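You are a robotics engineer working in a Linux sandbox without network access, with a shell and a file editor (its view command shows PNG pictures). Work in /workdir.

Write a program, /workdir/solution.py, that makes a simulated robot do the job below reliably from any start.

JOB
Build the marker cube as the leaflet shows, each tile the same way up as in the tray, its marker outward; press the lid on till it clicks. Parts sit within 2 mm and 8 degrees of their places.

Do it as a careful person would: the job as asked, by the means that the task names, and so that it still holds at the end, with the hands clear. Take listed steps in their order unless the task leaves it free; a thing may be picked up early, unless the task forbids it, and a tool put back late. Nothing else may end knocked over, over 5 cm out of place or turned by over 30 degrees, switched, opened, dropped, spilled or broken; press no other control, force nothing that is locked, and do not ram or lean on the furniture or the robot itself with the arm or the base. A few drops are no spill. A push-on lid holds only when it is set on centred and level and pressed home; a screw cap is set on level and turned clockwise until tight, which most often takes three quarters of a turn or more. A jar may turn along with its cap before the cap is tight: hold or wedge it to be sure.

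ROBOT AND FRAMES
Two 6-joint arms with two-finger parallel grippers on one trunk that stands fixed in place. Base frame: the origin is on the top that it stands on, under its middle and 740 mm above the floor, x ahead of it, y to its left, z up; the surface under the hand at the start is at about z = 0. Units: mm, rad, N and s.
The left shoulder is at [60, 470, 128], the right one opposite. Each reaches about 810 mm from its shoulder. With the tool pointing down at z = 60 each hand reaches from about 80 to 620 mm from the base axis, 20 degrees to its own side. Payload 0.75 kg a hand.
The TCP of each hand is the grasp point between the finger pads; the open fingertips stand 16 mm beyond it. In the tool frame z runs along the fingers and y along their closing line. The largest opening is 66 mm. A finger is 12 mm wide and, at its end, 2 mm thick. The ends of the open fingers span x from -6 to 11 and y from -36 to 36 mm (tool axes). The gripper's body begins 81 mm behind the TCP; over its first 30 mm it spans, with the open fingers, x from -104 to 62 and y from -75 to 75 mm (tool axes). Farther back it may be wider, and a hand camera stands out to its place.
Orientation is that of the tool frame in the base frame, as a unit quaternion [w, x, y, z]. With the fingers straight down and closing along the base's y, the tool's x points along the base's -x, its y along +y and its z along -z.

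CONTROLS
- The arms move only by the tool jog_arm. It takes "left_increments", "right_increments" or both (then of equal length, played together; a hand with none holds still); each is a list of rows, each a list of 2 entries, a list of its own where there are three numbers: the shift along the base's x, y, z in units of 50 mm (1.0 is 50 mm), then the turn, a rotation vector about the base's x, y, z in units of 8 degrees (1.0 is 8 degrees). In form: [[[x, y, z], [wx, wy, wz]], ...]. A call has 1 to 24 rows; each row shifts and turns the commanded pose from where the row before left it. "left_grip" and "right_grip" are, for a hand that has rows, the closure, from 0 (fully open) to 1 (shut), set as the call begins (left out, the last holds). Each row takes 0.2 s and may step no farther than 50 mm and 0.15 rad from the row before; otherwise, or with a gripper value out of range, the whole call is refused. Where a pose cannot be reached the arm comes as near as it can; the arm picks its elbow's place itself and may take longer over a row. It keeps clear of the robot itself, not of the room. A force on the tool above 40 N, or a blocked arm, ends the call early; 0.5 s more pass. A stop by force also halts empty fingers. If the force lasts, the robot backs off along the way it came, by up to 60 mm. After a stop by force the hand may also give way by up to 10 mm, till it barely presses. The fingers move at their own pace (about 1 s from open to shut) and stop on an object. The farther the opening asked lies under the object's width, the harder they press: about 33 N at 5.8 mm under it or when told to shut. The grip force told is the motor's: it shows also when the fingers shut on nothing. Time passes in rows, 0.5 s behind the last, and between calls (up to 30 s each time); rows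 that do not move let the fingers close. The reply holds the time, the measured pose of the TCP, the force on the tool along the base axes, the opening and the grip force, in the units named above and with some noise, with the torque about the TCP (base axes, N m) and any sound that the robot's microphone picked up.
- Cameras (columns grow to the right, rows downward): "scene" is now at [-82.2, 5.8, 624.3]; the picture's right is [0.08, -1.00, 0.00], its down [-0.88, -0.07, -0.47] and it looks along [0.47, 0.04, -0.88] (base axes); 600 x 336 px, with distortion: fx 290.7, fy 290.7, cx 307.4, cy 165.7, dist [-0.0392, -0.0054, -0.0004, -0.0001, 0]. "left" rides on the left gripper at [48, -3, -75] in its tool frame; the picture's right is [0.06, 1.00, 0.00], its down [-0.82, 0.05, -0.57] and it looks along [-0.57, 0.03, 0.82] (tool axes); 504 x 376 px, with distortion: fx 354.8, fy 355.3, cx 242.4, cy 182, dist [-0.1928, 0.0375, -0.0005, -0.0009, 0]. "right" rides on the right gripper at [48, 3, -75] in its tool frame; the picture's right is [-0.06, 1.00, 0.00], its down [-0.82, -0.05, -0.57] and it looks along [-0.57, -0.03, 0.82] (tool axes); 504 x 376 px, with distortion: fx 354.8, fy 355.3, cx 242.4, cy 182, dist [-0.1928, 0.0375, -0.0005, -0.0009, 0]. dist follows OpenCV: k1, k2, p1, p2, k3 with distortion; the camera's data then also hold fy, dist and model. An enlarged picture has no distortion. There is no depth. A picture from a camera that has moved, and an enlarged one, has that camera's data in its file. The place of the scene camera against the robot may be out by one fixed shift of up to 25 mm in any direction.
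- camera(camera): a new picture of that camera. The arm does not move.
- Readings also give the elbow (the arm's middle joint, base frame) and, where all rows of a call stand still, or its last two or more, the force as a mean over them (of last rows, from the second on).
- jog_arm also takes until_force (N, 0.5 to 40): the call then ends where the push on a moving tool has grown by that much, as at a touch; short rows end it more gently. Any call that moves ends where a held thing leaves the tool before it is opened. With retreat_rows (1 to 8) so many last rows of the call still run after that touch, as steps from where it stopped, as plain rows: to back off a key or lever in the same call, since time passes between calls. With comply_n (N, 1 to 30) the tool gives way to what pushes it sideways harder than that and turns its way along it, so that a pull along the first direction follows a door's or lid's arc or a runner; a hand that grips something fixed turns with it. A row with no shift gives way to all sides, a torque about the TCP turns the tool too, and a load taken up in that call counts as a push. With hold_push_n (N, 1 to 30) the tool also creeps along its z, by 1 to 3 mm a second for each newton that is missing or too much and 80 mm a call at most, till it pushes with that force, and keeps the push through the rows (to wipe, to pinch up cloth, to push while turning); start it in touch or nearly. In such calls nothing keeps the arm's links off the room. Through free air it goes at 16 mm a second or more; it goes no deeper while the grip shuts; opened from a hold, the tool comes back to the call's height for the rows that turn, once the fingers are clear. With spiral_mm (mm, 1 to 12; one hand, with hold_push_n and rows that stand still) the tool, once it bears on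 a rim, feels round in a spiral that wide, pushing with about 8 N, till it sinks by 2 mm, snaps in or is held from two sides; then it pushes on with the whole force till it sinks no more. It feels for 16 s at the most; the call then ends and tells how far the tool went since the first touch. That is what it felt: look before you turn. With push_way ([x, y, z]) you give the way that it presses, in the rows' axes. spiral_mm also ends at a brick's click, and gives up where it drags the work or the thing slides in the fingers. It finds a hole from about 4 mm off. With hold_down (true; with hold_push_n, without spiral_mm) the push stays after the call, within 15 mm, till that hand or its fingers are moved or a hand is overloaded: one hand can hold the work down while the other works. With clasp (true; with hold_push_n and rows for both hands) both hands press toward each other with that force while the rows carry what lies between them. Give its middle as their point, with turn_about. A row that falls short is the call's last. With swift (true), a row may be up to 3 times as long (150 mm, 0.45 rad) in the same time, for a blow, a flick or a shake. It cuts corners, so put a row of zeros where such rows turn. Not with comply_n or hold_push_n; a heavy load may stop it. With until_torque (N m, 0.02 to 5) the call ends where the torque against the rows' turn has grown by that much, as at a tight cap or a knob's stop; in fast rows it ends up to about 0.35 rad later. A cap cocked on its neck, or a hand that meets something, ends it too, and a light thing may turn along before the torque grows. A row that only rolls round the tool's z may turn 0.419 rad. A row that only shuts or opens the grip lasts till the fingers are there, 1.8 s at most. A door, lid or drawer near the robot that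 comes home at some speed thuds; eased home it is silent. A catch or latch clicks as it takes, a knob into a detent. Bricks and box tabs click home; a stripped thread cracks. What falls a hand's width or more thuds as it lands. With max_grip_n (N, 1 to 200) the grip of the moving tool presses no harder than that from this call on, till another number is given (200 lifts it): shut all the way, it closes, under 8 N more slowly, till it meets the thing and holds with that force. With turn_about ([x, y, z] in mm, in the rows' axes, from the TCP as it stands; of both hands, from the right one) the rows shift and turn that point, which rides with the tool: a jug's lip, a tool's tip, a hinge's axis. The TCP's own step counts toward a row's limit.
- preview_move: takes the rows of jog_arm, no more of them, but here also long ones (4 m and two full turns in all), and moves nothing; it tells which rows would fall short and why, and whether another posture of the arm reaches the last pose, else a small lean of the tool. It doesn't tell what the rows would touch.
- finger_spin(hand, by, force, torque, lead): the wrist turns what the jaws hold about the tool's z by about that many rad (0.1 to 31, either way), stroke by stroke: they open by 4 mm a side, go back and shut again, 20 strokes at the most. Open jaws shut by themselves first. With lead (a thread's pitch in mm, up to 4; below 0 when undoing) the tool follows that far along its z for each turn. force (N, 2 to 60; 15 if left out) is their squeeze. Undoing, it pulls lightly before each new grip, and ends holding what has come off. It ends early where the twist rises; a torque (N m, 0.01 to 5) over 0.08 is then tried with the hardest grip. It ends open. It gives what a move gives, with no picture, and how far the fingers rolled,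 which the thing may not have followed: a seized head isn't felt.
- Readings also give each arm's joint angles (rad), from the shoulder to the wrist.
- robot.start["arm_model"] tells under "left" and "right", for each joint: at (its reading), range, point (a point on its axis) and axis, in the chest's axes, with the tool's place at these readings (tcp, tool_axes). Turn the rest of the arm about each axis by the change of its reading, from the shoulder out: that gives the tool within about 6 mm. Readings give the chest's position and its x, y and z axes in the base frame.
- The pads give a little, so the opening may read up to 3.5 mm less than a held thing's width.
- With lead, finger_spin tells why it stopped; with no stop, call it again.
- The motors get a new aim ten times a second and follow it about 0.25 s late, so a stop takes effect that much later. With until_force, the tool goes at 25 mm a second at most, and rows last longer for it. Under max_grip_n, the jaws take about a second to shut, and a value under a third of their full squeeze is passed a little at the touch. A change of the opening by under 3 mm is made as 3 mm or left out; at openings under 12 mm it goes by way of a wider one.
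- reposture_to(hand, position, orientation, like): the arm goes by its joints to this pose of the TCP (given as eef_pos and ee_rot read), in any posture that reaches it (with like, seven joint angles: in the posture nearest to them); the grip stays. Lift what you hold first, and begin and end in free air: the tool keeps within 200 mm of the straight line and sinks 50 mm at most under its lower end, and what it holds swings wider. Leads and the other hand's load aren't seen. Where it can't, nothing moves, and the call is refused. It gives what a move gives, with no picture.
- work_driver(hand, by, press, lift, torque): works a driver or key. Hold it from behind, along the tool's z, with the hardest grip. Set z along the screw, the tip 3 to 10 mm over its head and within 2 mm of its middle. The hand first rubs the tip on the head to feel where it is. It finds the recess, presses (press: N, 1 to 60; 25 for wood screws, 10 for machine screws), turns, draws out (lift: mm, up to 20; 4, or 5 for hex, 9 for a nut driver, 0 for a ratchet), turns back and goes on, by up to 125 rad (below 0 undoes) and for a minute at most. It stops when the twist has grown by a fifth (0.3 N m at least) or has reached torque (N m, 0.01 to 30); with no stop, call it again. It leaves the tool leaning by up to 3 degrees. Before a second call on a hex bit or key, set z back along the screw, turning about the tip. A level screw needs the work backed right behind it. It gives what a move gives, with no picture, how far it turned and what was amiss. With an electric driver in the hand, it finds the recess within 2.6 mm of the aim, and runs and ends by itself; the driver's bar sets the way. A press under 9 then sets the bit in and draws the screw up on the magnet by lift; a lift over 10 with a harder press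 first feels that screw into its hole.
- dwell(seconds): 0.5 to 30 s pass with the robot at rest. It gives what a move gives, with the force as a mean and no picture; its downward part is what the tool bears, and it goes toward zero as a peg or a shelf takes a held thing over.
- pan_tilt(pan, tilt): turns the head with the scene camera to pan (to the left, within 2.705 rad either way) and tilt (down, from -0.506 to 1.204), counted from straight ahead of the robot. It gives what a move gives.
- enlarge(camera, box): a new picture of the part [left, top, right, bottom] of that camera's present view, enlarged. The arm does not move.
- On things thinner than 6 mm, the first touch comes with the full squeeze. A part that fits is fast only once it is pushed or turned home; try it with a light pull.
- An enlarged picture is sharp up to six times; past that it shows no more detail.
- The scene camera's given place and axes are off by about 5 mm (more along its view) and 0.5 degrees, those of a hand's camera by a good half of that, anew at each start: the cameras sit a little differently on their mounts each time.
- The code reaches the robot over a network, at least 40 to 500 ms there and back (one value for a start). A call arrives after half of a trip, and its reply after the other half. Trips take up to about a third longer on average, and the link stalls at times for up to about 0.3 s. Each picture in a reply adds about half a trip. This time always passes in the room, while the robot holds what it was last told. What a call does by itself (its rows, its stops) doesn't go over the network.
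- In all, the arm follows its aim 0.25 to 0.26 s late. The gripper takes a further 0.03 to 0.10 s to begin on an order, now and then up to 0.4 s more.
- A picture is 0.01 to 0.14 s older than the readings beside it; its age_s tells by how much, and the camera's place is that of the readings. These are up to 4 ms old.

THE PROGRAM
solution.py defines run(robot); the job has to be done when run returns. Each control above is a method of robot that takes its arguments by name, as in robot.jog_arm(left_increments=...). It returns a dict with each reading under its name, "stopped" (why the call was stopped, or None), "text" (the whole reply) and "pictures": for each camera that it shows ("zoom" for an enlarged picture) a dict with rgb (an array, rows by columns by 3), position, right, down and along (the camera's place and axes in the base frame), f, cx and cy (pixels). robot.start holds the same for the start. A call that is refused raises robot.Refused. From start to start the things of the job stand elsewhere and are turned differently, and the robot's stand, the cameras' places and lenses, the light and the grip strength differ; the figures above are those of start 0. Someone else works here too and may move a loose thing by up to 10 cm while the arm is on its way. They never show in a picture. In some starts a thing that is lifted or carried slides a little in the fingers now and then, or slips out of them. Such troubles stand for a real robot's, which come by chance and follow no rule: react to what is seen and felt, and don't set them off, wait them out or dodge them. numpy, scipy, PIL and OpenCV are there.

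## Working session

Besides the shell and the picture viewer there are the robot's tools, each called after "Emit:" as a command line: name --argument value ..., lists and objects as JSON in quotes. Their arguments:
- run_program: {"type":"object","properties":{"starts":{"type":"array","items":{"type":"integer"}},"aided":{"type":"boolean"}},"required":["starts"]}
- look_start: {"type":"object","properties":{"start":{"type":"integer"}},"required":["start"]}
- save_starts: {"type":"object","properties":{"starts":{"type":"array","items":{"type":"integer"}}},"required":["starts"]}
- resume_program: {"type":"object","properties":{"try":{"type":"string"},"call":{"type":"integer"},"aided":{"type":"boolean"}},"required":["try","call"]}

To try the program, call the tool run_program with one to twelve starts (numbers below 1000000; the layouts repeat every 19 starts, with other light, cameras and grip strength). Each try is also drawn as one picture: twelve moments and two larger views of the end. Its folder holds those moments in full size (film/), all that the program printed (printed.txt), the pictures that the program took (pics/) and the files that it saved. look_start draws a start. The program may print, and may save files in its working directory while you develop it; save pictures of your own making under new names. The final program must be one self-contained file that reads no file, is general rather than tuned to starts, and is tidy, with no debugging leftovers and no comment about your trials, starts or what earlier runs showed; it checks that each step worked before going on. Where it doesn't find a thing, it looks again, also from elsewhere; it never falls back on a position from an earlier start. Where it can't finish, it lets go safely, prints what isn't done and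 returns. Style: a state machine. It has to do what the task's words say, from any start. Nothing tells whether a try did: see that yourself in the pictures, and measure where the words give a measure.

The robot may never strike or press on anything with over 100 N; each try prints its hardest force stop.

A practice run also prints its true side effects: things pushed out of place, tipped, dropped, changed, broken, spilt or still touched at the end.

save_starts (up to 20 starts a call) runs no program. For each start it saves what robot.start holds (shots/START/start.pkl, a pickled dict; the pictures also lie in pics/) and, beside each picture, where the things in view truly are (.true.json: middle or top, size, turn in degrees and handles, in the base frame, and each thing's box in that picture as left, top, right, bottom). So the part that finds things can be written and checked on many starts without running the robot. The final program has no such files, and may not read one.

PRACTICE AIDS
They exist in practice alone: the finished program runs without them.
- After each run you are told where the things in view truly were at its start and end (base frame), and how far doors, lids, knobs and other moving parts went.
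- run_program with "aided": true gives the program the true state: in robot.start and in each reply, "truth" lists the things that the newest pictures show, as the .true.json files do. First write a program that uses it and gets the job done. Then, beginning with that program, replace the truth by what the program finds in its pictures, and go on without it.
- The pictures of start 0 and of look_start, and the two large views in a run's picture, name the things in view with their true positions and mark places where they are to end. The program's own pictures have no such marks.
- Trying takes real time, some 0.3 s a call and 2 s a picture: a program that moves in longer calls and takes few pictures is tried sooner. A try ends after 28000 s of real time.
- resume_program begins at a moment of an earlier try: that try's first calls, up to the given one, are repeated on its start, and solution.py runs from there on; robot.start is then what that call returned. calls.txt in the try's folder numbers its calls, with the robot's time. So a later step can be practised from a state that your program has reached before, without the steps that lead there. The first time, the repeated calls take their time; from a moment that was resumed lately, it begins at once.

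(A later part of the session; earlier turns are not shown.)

View /workdir/dev/a.png

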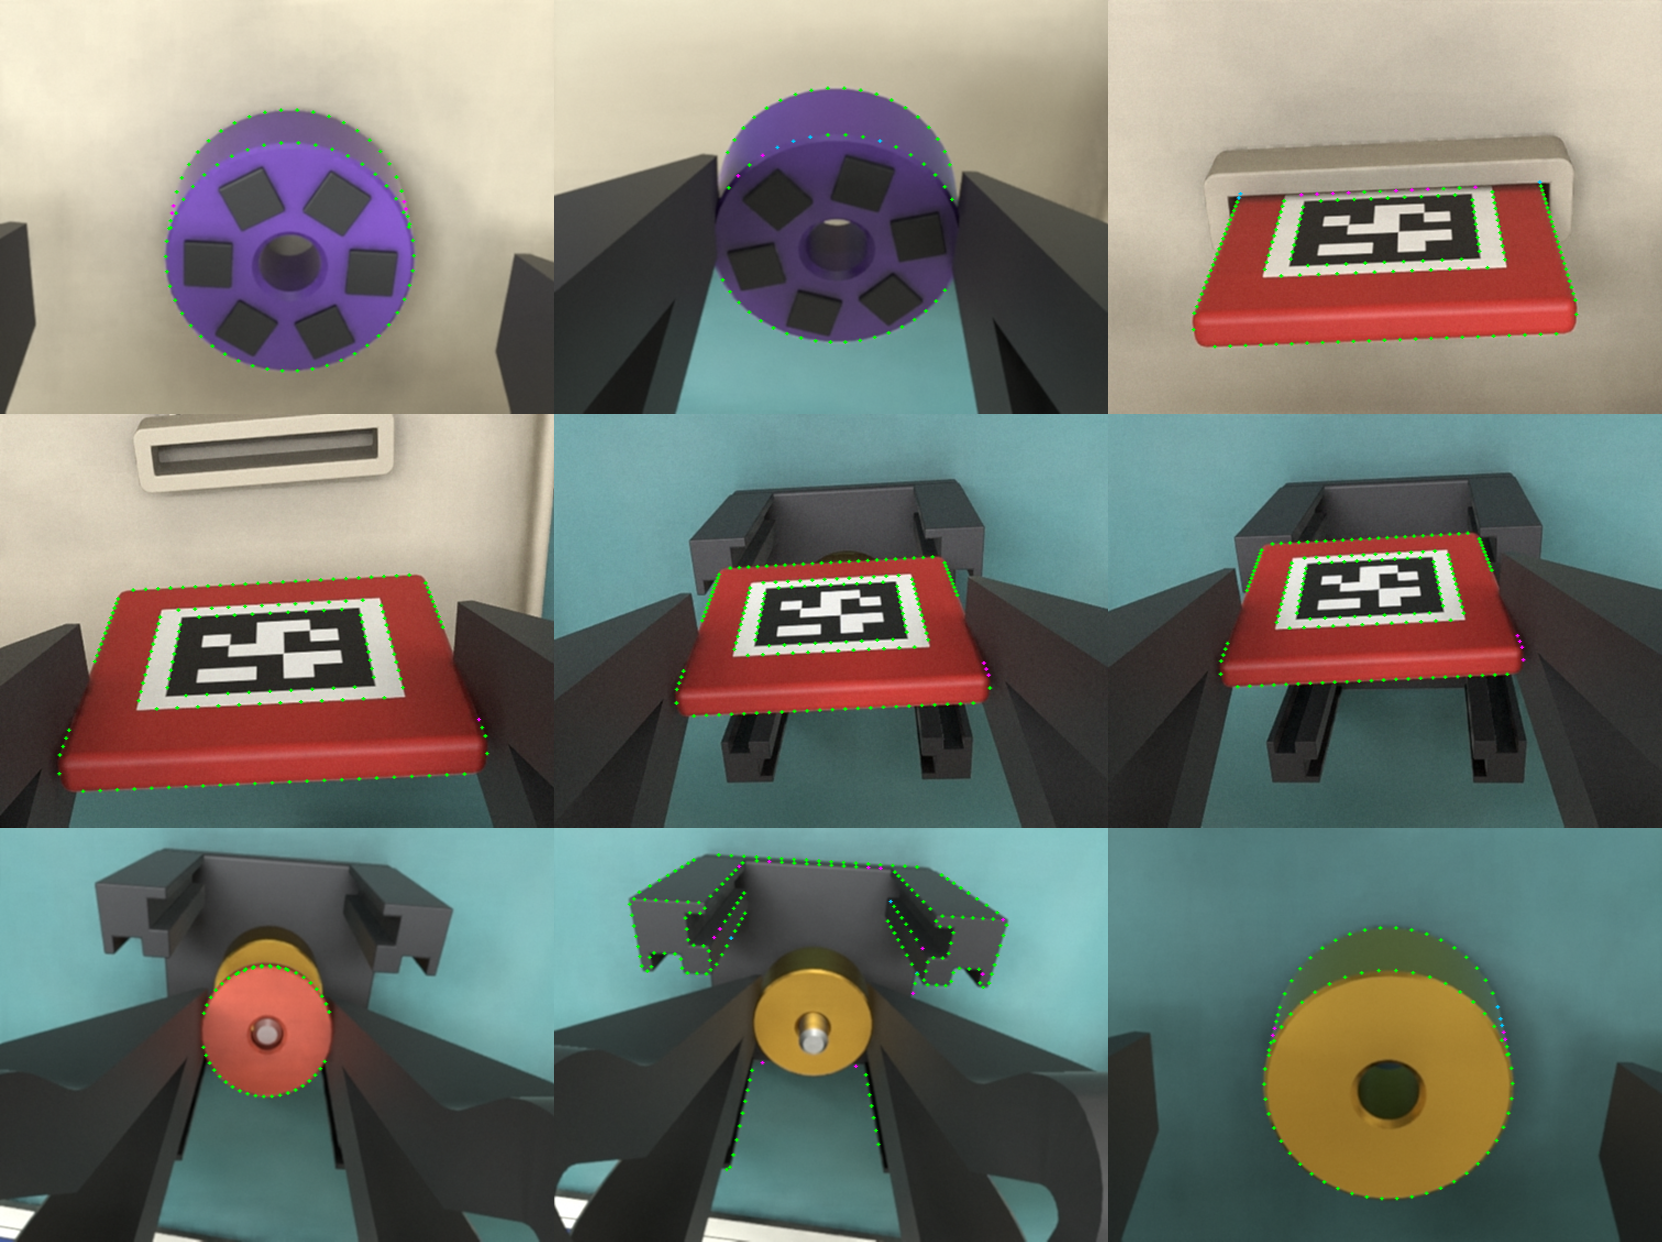

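```bash
cd /workdir; ls; wc -l src/* dev/*; cat src/00_head.py src/10_geom.py src/20_shapes.py
```

```text
dev
pics
runs
shots
solution.py
src
start0
     14 src/00_head.py
     67 src/10_geom.py
    169 src/20_shapes.py
    222 src/25_vision.py
    278 src/30_arm.py
   7886 dev/a.png
     20 dev/an1.py
     20 dev/an2.py
     27 dev/an3.py
     53 dev/an4.py
     18 dev/an5.py
     23 dev/an6.py
     16 dev/an7.py
     21 dev/an8.py
     23 dev/an9.py
   5572 dev/b.png
     57 dev/common.py
     51 dev/dv.py
     31 dev/e1.py
     33 dev/e2.py
     33 dev/e3.py
     17 dev/e4.py
     24 dev/e5.py
     40 dev/e6.py
     38 dev/e7.py
     47 dev/explib.py
     24 dev/kin.py
   9101 dev/m0.png
   1040 dev/m18.png
   9238 dev/m9.png
      2 dev/mk.sh
     15 dev/mont.py
     15 dev/plot.py
     28 dev/t1.py
     10 dev/t2.py
     19 dev/trace.py
    163 dev/vis0.py
  34455 total
"""Builds the marker cube: three rings onto the pin, four tiles into the frame, the lid on top.

Lengths are in mm and poses are 4x4 matrices in the base frame, as the arm's motors read it.
The motors misjudge where a hand truly is, so every grasp and every fit is aimed with that hand's
own camera, which sees the fingers, the held part and the frame in one picture.
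"""
import enum
import functools
import itertools

import cv2
import numpy as np
from scipy.spatial import ConvexHull
from scipy.spatial.transform import Rotation


# ---------------------------------------------------------------------------------------------
# Poses
# ---------------------------------------------------------------------------------------------

def pose(R=None, p=(0, 0, 0)):
    T = np.eye(4)
    T[:3, 3] = p
    if R is not None:
        T[:3, :3] = R
    return T


def shift(x=0, y=0, z=0):
    return pose(None, (x, y, z))


def rotation(vector):
    return cv2.Rodrigues(np.array(vector, float))[0]


def rotation_vector(R):
    return Rotation.from_matrix(R[:3, :3]).as_rotvec()


def turn(axis, degrees):
    return pose(rotation(np.radians(degrees) * np.eye(3)["xyz".index(axis)]))


def about(point, T):
    """The motion T, carried out about a point instead of the origin."""
    return shift(*point) @ T @ shift(*-np.asarray(point, float))


def inverse(T):
    return pose(T[:3, :3].T, -T[:3, :3].T @ T[:3, 3])


def apply(T, points):
    return np.asarray(points, float) @ T[:3, :3].T + T[:3, 3]


def unit(v):
    return v / np.maximum(np.linalg.norm(v, axis=-1, keepdims=True), 1e-9)


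def nearest_rotation(columns):
    u, _, v = np.linalg.svd(np.array(columns, float).T)
    return u @ v


def angle_between(a, b):
    return np.degrees(np.arccos(np.clip(unit(np.asarray(a, float)) @ unit(np.asarray(b, float)), -1, 1)))


def swing(a, b):
    """The smallest rotation that takes direction a to direction b."""
    return pose(rotation(unit(np.cross(a, b)) * np.radians(angle_between(a, b))))


def yaw_of(T):
    return np.degrees(np.arctan2(T[1, 0], T[0, 0]))


UP = np.array([0.0, 0.0, 1.0])
DOWN = pose(np.diag([-1.0, 1.0, -1.0]))


# ---------------------------------------------------------------------------------------------
# Shapes. Each gives the edges that can be seen from an eye, and convex solids that hide others.
# An edge sample is a row: point, tangent, outward direction, colour step (zeros if unknown).
# ---------------------------------------------------------------------------------------------

BRIGHT = np.ones(3) / np.sqrt(3)
NO_STEP = np.zeros(3)


def box_corners(low, high):
    return np.array(list(itertools.product(*zip(low, high))), float)


def solid(corners):
    return np.unique(ConvexHull(corners).equations.round(5), axis=0)


def hidden(points, eye, solids, margin):
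    """Which points lie in or behind one of the solids, grown by the margin."""
    result = np.zeros(len(points), bool)
    for planes in solids:
        height = points @ planes[:, :3].T + planes[:, 3] - margin
        rate = (eye - points) @ planes[:, :3].T
        crossing = -height / np.where(abs(rate) < 1e-9, 1e-9, rate)
        enter = np.where(rate <= -1e-9, crossing, 0).max(axis=1)
        leave = np.where(rate > -1e-9, crossing, 1).min(axis=1)
        result |= np.maximum(enter, 0) < np.minimum(leave, 1)
    return result


def samples(points, tangent, outward=NO_STEP, step=NO_STEP):
    return np.hstack([np.broadcast_to(part, np.shape(points)) for part in (points, tangent, outward, step)])


def segment(a, b, spacing, outward=NO_STEP, step=NO_STEP):
    a, b = np.array(a, float), np.array(b, float)
    count = max(1, round(np.linalg.norm(b - a) / spacing))
    return samples(a + ((np.arange(count) + 0.5) / count)[:, None] * (b - a), unit(b - a), outward, step)


def moved(rows, T):
    return np.hstack([apply(T, rows[:, :3]), rows[:, 3:6] @ T[:3, :3].T, rows[:, 6:9] @ T[:3, :3].T, rows[:, 9:]])


def rounded_edges(rows, radius, colour_key, eye):
    """Edges between two faces, whose normals stand in a row's last six columns."""
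    first, second = rows[:, 6:9], rows[:, 9:]
    core = rows[:, :3] - radius * (first + second)
    a, b = (((eye - core) * normal).sum(axis=1, keepdims=True) for normal in (first, second))
    outward = unit(abs(b) * first + abs(a) * second)
    outline = samples(core + radius * outward, rows[:, 3:6], outward, colour_key)[(a * b < 0)[:, 0]]
    crease = samples(core + radius * unit(first + second), rows[:, 3:6])[((a > 0) & (b > 0))[:, 0]]
    return outline, crease


class Ring:
    """A ring with its origin at the middle of its underside."""
    RADIUS = 13.0

    def __init__(self, height, colour_key):
        self.height, self.key = height, unit(np.array(colour_key, float))
        self.centre = np.array([0, 0, height / 2])
        angles = np.arange(48) * np.pi / 24
        radial = np.c_[np.cos(angles), np.sin(angles), np.zeros(48)]
        tangent = np.cross(UP, radial)
        self.rims = np.vstack([samples(radial * self.RADIUS + z * UP, tangent, radial, side * UP)
                               for z, side in ((0, -1), (height, 1))])
        self.corners = self.rims[::2, :3]
        self.solids = [solid(self.corners)]

    def edges(self, eye):
        rows = list(rounded_edges(self.rims, 0.4, self.key, eye))
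        distance = np.hypot(*eye[:2])
        if distance > 2 * self.RADIUS:
            for sign in (-1, 1):
                angle = np.arctan2(eye[1], eye[0]) + sign * np.arccos(self.RADIUS / distance)
                radial = np.array([np.cos(angle), np.sin(angle), 0])
                foot = radial * self.RADIUS
                rows.append(segment(foot + UP, foot + (self.height - 1) * UP, 2, radial, self.key))
        return np.vstack(rows)


class Plate:
    """A rounded slab with a marker of 9 by 9 cells; face is the marker's pose (x right, y up, z out)."""

    def __init__(self, low, high, rounding, colour_key, face, cell, border):
        self.rounding, self.key = rounding, unit(np.array(colour_key, float))
        self.face, self.cell = face, cell
        self.corners = box_corners(low, high)
        self.centre = self.corners.mean(axis=0)
        self.solids = [solid(self.corners)]
        rims = []
        for a, b in itertools.combinations(self.corners, 2):
            if np.count_nonzero(a != b) == 1:
                normals = [np.sign(a - self.centre) * axis for axis in np.eye(3)[a == b]]
                rims.append(segment(a + unit(b - a) * rounding, b - unit(b - a) * rounding, 1.6, *normals))
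        self.rims = np.vstack(rims)
        self.marker = np.vstack([
            moved(segment((-half + 1, half, 0), (half - 1, half, 0), 2.0, (0, 1, 0), step), face @ turn("z", angle))
            for half, step in ((3.5 * cell + border, BRIGHT), (3.5 * cell, -BRIGHT)) for angle in (0, 90, 180, 270)])

    def faces(self, eye):
        return unit(apply(inverse(self.face), eye))[2] > 0.12

    def edges(self, eye):
        outline = rounded_edges(self.rims, self.rounding, self.key, eye)[0]
        return np.vstack([outline, self.marker]) if self.faces(eye) else outline

    def cells(self):
        """The middles of the marker's cells, row by row from the top."""
        row, column = np.divmod(np.arange(81), 9)
        return apply(self.face, np.c_[column - 4, 4 - row, np.zeros(81)] * self.cell)


class Frame:
    """The cube's frame: a base, a pin and four slotted posts. Its origin is the middle of its foot."""
    HALF, HEIGHT, BASE, PIN_TOP, SLOT = 28.0, 50.0, 6.0, 42.0, 24.1

    def __init__(self):
        half, top, lip, root, inner, outer = self.HALF, self.HEIGHT, 17.2, 20.2, 21.7, 26.5
        section = [(half, half), (lip, half), (lip, outer), (root, outer), (root, inner), (lip, inner),
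                   (lip, lip), (inner, lip), (inner, root), (outer, root), (outer, lip), (half, lip)]
        quarter = np.vstack(
            [segment((*section[i - 1], top), (*section[i], top), 1.6) for i in range(12)]
            + [segment((*section[i], self.BASE + 2), (*section[i], top - 2), 5) for i in (0, 1, 5, 6, 7, 11)]
            + [segment((-26, half, 0), (26, half, 0), 3), segment((-16, half, self.BASE), (16, half, self.BASE), 3)])
        blocks = [((root, root), (half, half)), ((lip, outer), (half, half)),
                  ((outer, lip), (half, half)), ((lip, lip), (inner, inner))]
        turns = [turn("z", 90 * k) for k in range(4)]
        self.rows = np.vstack([moved(quarter, T) for T in turns])
        self.solids = [solid(apply(T, box_corners((*low, 0), (*high, top)))) for T in turns for low, high in blocks]
        self.solids += [solid(box_corners((-half, -half, 0), (half, half, self.BASE))),
                        solid(box_corners((-3, -3, 0), (3, 3, self.PIN_TOP)))]
        self.corners = box_corners((-half, -half, 0), (half, half, top))
        self.centre = self.corners.mean(axis=0)

    def edges(self, eye):
        return self.rows[~hidden(self.rows[:, :3], eye, self.solids, -0.03)]


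class Fingers:
    """Both fingers at some opening, in the tool frame."""
    TIP = np.array([3.55, 0.0, 16.4])    # midway between the ends of the fingers

    def __init__(self, opening):
        self.centre = self.TIP
        near, far, outer = (8.63, -0.07, 16.4), (-1.5, -0.07, 16.4), (8.63, 1.0, 16.4)
        lines = [(near, far, 1.2, (0, -1, 0)), (far, (-14.1, 3.39, -18.6), 2.0, (0, -1, 0)),
                 (outer, (14.86, 13.25, -13.6), 2.0, (1, 0, 0))]
        blade = np.array([near, far, outer, (-1.5, 1.0, 16.4), *box_corners((-23.5, 6, -45), (21.5, 26, -45))])
        knuckle = box_corners((-24, 1, -66), (24, 75, -36))
        rows, self.solids = [], []
        for side in (-1, 1):
            T = shift(y=side * opening / 2) @ pose(np.diag([1, side, 1]))
            rows += [moved(segment(*line, -BRIGHT)[1:], T) for line in lines]
            self.solids += [solid(apply(T, blade)), solid(apply(T, knuckle))]
        self.rows = np.vstack(rows)

    def edges(self, eye):
        return self.rows


class Block:
    """A box that only hides things."""

    def __init__(self, low, high):
        self.solids = [solid(box_corners(low, high))]
```

```bash
cd /workdir; cat src/25_vision.py
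```

```text
# ---------------------------------------------------------------------------------------------
# Pictures
# ---------------------------------------------------------------------------------------------

class View:
    """One picture with its camera. Blockers are (shape, pose) pairs that hide parts of it."""

    def __init__(self, picture, correction=np.eye(4), blockers=()):
        self.rgb = picture["rgb"]
        self.size = np.array(self.rgb.shape[1::-1])
        axes = nearest_rotation([picture["right"], picture["down"], picture["along"]])
        self.pose = correction @ pose(axes, picture["position"])
        self.eye = self.pose[:3, 3]
        self.focal = np.array([picture["f"], picture.get("fy", picture["f"])], float)
        self.middle = np.array([picture["cx"], picture["cy"]], float)
        self.distortion = np.array(picture.get("dist", np.zeros(5)), float)
        self.blockers = list(blockers)
        self.gradients = {}

    def project(self, points):
        local = (np.asarray(points, float) - self.eye) @ self.pose[:3, :3]
        x, y = np.moveaxis(local[..., :2] / np.maximum(local[..., 2:], 1e-3), -1, 0)
        k1, k2, p1, p2, _ = self.distortion
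        r2 = np.minimum(x * x + y * y, 2.0)
        gain = 1 + k1 * r2 + k2 * r2 * r2
        return np.stack([x * gain + 2 * p1 * x * y + p2 * (r2 + 2 * x * x),
                         y * gain + p1 * (r2 + 2 * y * y) + 2 * p2 * x * y], -1) * self.focal + self.middle

    def ray(self, pixel):
        pixels = (np.asarray(pixel, float).reshape(-1, 1, 2) - self.middle) / self.focal
        xy = cv2.undistortPointsIter(pixels, np.eye(3), self.distortion, None, None, (3, 20, 1e-8))[:, 0]
        return unit(np.c_[xy, np.ones(len(xy))] @ self.pose[:3, :3].T).reshape(*np.shape(pixel)[:-1], 3)

    def at_height(self, pixel, z):
        ray = self.ray(pixel)
        return self.eye + ray * (z - self.eye[2]) / np.minimum(ray[..., 2:], -1e-3)

    def scale(self, point):
        """Pixels to the millimetre at a point."""
        return self.focal[0] / np.linalg.norm(point - self.eye)

    def sees(self, points, blockers=(), margin=0.7):
        pixels = self.project(points)
        clear = ((pixels > 2) & (pixels < self.size - 3)).all(axis=1)
        for shape, T in self.blockers + list(blockers):
            clear &= ~hidden(apply(inverse(T), points), apply(inverse(T), self.eye), shape.solids, margin)
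        return clear

    def colours(self, points):
        pixels = self.project(points).astype(np.float32)[None]
        return cv2.remap(self.rgb, pixels[..., 0], pixels[..., 1], cv2.INTER_LINEAR)[0]

    def gradient(self, blur):
        if blur not in self.gradients:
            image = cv2.GaussianBlur(self.rgb.astype(np.float32) * (blur * 1.25 / 16), (0, 0), blur)
            self.gradients[blur] = [cv2.Sobel(image, -1, dx, 1 - dx, ksize=1) for dx in (1, 0)]
        return self.gradients[blur]

    def edges(self, shape, T, blockers=()):
        """The shape's edge samples in this picture: rows, pixels and outward normals."""
        rows = shape.edges(apply(inverse(T), self.eye))
        world = moved(rows, T)
        pixels = self.project(world[:, :3])
        along, outward = (self.project(world[:, :3] + 0.1 * world[:, i:i + 3]) - pixels for i in (3, 6))
        normals = unit(along[:, ::-1] * [-1, 1])
        normals[(normals * outward).sum(axis=1) < 0] *= -1
        keep = np.linalg.norm(along, axis=1) > 0.02 * self.scale(T[:3, 3])
        keep &= self.sees(world[:, :3], blockers)
        return rows[keep], pixels[keep], normals[keep]

    def nearest_edges(self, pixels, normals, steps, reach):
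        """How far along each normal the picture has a matching edge, and how strong that is (0 to 1)."""
        offsets = np.arange(-np.ceil(reach), np.ceil(reach) + 0.01, 0.5)
        probe = (pixels[:, None] + offsets[None, :, None] * normals[:, None]).astype(np.float32)
        gx, gy = (cv2.remap(g, probe[..., 0], probe[..., 1], cv2.INTER_CUBIC)
                  for g in self.gradient(1.0 if reach < 7 else 1.5))
        nx, ny = normals[:, 0, None, None], normals[:, 1, None, None]
        across, along = gx * nx + gy * ny, gy * nx - gx * ny
        known = steps.any(axis=1)[:, None]
        strength = np.where(known, -(across * steps[:, None]).sum(axis=2), np.linalg.norm(across, axis=2))
        slant = np.where(known, abs((along * steps[:, None]).sum(axis=2)), np.linalg.norm(along, axis=2))
        middle = strength[:, 1:-1]
        peak = (middle >= strength[:, :-2]) & (middle > strength[:, 2:]) & (middle > np.maximum(0.35, 1.5 * slant[:, 1:-1]))
        score = peak * np.minimum(middle, 2.0) * np.exp(-0.5 * (offsets[1:-1] / (0.6 * reach)) ** 2)
        best, found = score.argmax(axis=1) + 1, score.max(axis=1) > 0
        before, top, after = (strength[np.arange(len(best)), best + i] for i in (-1, 0, 1))
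        offset = offsets[best] + 0.25 * (before - after) / np.minimum(before - 2 * top + after, -1e-9)
        return found * offset, found * np.minimum(top / 2, 1)


def fit(view, shape, guess, spread, reach, blockers=()):
    """Refines a pose on the picture's edges, starting up to reach (mm) off.

    The spread (mm, degrees) says how far the guess may be wrong. Returns the pose and the share of
    the shape's edge samples that lie on an edge of the picture.
    """
    prior = np.diag(1 / np.r_[np.broadcast_to(spread[0], 3), np.radians(np.broadcast_to(spread[1], 3))] ** 2)
    scale = view.scale(apply(guess, shape.centre))
    close = max(1.0, 0.2 * scale)
    T = guess
    for span in np.geomspace(max(reach * scale, 2 * close), 2 * close, 6):
        rows, pixels, normals = view.edges(shape, T, blockers)
        if len(rows) < 15:
            return guess, 0.0
        offsets, strengths = view.nearest_edges(pixels, normals, rows[:, 9:], span)
        targets = pixels + offsets[:, None] * normals
        arms = rows[:, :3] - shape.centre
        for round_ in range(4):
            pixels = view.project(apply(T, rows[:, :3]))
            misses = ((targets - pixels) * normals).sum(axis=1)
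            slope = np.stack([((view.project(apply(T, rows[:, :3] + 1e-3 * axis)) - pixels) * normals).sum(axis=1)
                              for axis in np.eye(3)], axis=1) * 1e3
            jacobian = np.hstack([slope, np.cross(arms, slope)])
            width = max(0.7 * close, 0.6 * span / (1 + round_))
            weights = strengths / (1 + (misses / width) ** 2) ** 2 / width ** 2
            back = about(-shape.centre, inverse(T) @ guess)
            step = np.linalg.solve(jacobian.T @ (jacobian * weights[:, None]) + prior,
                                   jacobian.T @ (weights * misses) + prior @ np.r_[back[:3, 3], rotation_vector(back)])
            T = T @ about(shape.centre, pose(rotation(step[3:]), step[:3]))
    return T, float(((strengths > 0) & (abs(misses) < close)).mean())


def slide(view, T, point, pixels):
    """The pose swung about the camera, so that a point of it moves by so many pixels."""
    at = view.project(apply(T, point))
    return about(view.eye, swing(view.ray(at), view.ray(at + pixels))) @ T


def search(view, shape, guesses, reach, blockers=()):
    """Slides each guess over the picture by up to reach (mm); returns the one that lies best on edges."""
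    scale = view.scale(apply(guesses[0], shape.centre))
    shrink = min(1.0, 1.8 / scale)
    reach = int(reach * scale * shrink) + 1
    image = cv2.resize(view.rgb.astype(np.float32), None, fx=shrink, fy=shrink, interpolation=cv2.INTER_AREA)
    gx, gy = (cv2.Sobel(cv2.GaussianBlur(image, (0, 0), 1.0), -1, dx, 1 - dx, ksize=1) for dx in (1, 0))

    @functools.cache
    def response(direction, step):
        c, s = np.cos(direction * np.pi / 12), np.sin(direction * np.pi / 12)
        across, along = gx * c + gy * s, gy * c - gx * s
        if any(step):
            margin = -across @ step - abs(along @ step)
        else:
            margin = np.linalg.norm(across, axis=2) - np.linalg.norm(along, axis=2)
        return np.pad(np.tanh(np.maximum(margin, 0) / 14), reach + 1, constant_values=0.15)

    best_score, best = 0.0, guesses[0]
    for T in guesses:
        rows, pixels, normals = view.edges(shape, T, blockers)
        directions = np.round(np.arctan2(normals[:, 1], normals[:, 0]) * 12 / np.pi).astype(int)
        directions %= np.where(rows[:, 9:].any(axis=1), 24, 12)
        votes = np.zeros((2 * reach + 1, 2 * reach + 1))
        for (u, v), direction, step in zip(((pixels + 0.5) * shrink).astype(int) + 1, directions, rows[:, 9:]):
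            votes += response(direction, tuple(step))[v:v + 2 * reach + 1, u:u + 2 * reach + 1]
        row, column = np.unravel_index(votes.argmax(), votes.shape)
        score = votes[row, column] / (len(pixels) + 20)
        if score > best_score:
            best_score, best = score, slide(view, T, shape.centre, (np.array([column, row]) - reach) / shrink)
    return best


def track(view, shape, guess, reach, degrees, blockers=()):
    """Finds a shape that is within reach (mm) and some degrees of a guess. Returns its pose and quality."""
    sight = unit(apply(guess, shape.centre) - view.eye)
    depths = np.arange(-int(min(reach, 15) / 4), int(min(reach, 15) / 4) + 1) * 4
    turns = (-degrees, 0, degrees) if degrees >= 3 and not isinstance(shape, Ring) else (0,)
    guesses = [shift(*sight * depth) @ about(apply(guess, shape.centre), turn("z", yaw)) @ guess
               for depth in depths for yaw in turns]
    T = search(view, shape, guesses, reach, blockers)
    T = about(apply(T, shape.centre), swing(unit(apply(T, shape.centre) - view.eye), sight)) @ T
    T = fit(view, shape, T, (4, degrees), 1.6, blockers)[0]
    return fit(view, shape, T, (4, degrees), 0.7, blockers)


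def has_colour(rgb, hue, saturation, tolerance=12):
    hsv = cv2.cvtColor(rgb.reshape(1, -1, 3).astype(np.float32) / 255, cv2.COLOR_RGB2HSV).reshape(rgb.shape)
    return (abs((hsv[..., 0] - hue + 180) % 360 - 180) < tolerance) & (hsv[..., 1] > saturation) & (hsv[..., 2] > 0.1)


def patches(mask, least_area):
    """The convex outlines of the connected patches of a mask."""
    mask = cv2.morphologyEx(mask.astype(np.uint8), cv2.MORPH_CLOSE, np.ones((3, 3), np.uint8))
    contours = cv2.findContours(mask, cv2.RETR_EXTERNAL, cv2.CHAIN_APPROX_SIMPLE)[0]
    hulls = [cv2.convexHull(contour).astype(np.float32) for contour in contours]
    return [hull for hull in hulls if cv2.contourArea(hull) > least_area]


def centroid(hull):
    moments = cv2.moments(hull)
    return np.array([moments["m10"], moments["m01"]]) / max(moments["m00"], 1e-6)


def lay_on_patch(view, corners, T, patch):
    """Moves a pose level over the table till its outline covers a patch; returns it and the overlap."""
    def outline():
        return cv2.convexHull(view.project(apply(T, corners)).astype(np.float32))

    height = apply(T, corners)[:, 2].mean()
    target = view.at_height(centroid(patch), height)
    T = shift(*(target - apply(T, corners).mean(axis=0))) @ T
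    T = shift(*(target - view.at_height(centroid(outline()), height))) @ T
    common = cv2.intersectConvexConvex(outline(), patch)[0]
    return T, common / (cv2.contourArea(outline()) + cv2.contourArea(patch) - common)


def read_marker(view, plate, T):
    """The marker's 5 by 5 cells (True where white), or None where the picture shows no marker."""
    cells = plate.cells()
    if not plate.faces(apply(inverse(T), view.eye)):
        return None
    shades = view.colours(apply(T, cells)).min(axis=1).reshape(9, 9).astype(float)
    ring = np.maximum(*abs(np.mgrid[-4:5, -4:5]))
    seen = view.sees(apply(T, cells)).reshape(9, 9)
    if not seen[ring <= 2].all():
        return None
    white, black = np.percentile(shades[(ring == 4) & seen], 60), np.median(shades[(ring == 3) & seen])
    bright = shades > 0.45 * white + 0.55 * black
    if white < 1.6 * black + 15 or bright[(ring == 3) & seen].mean() > 0.15:
        return None
    return bright[2:7, 2:7]
```

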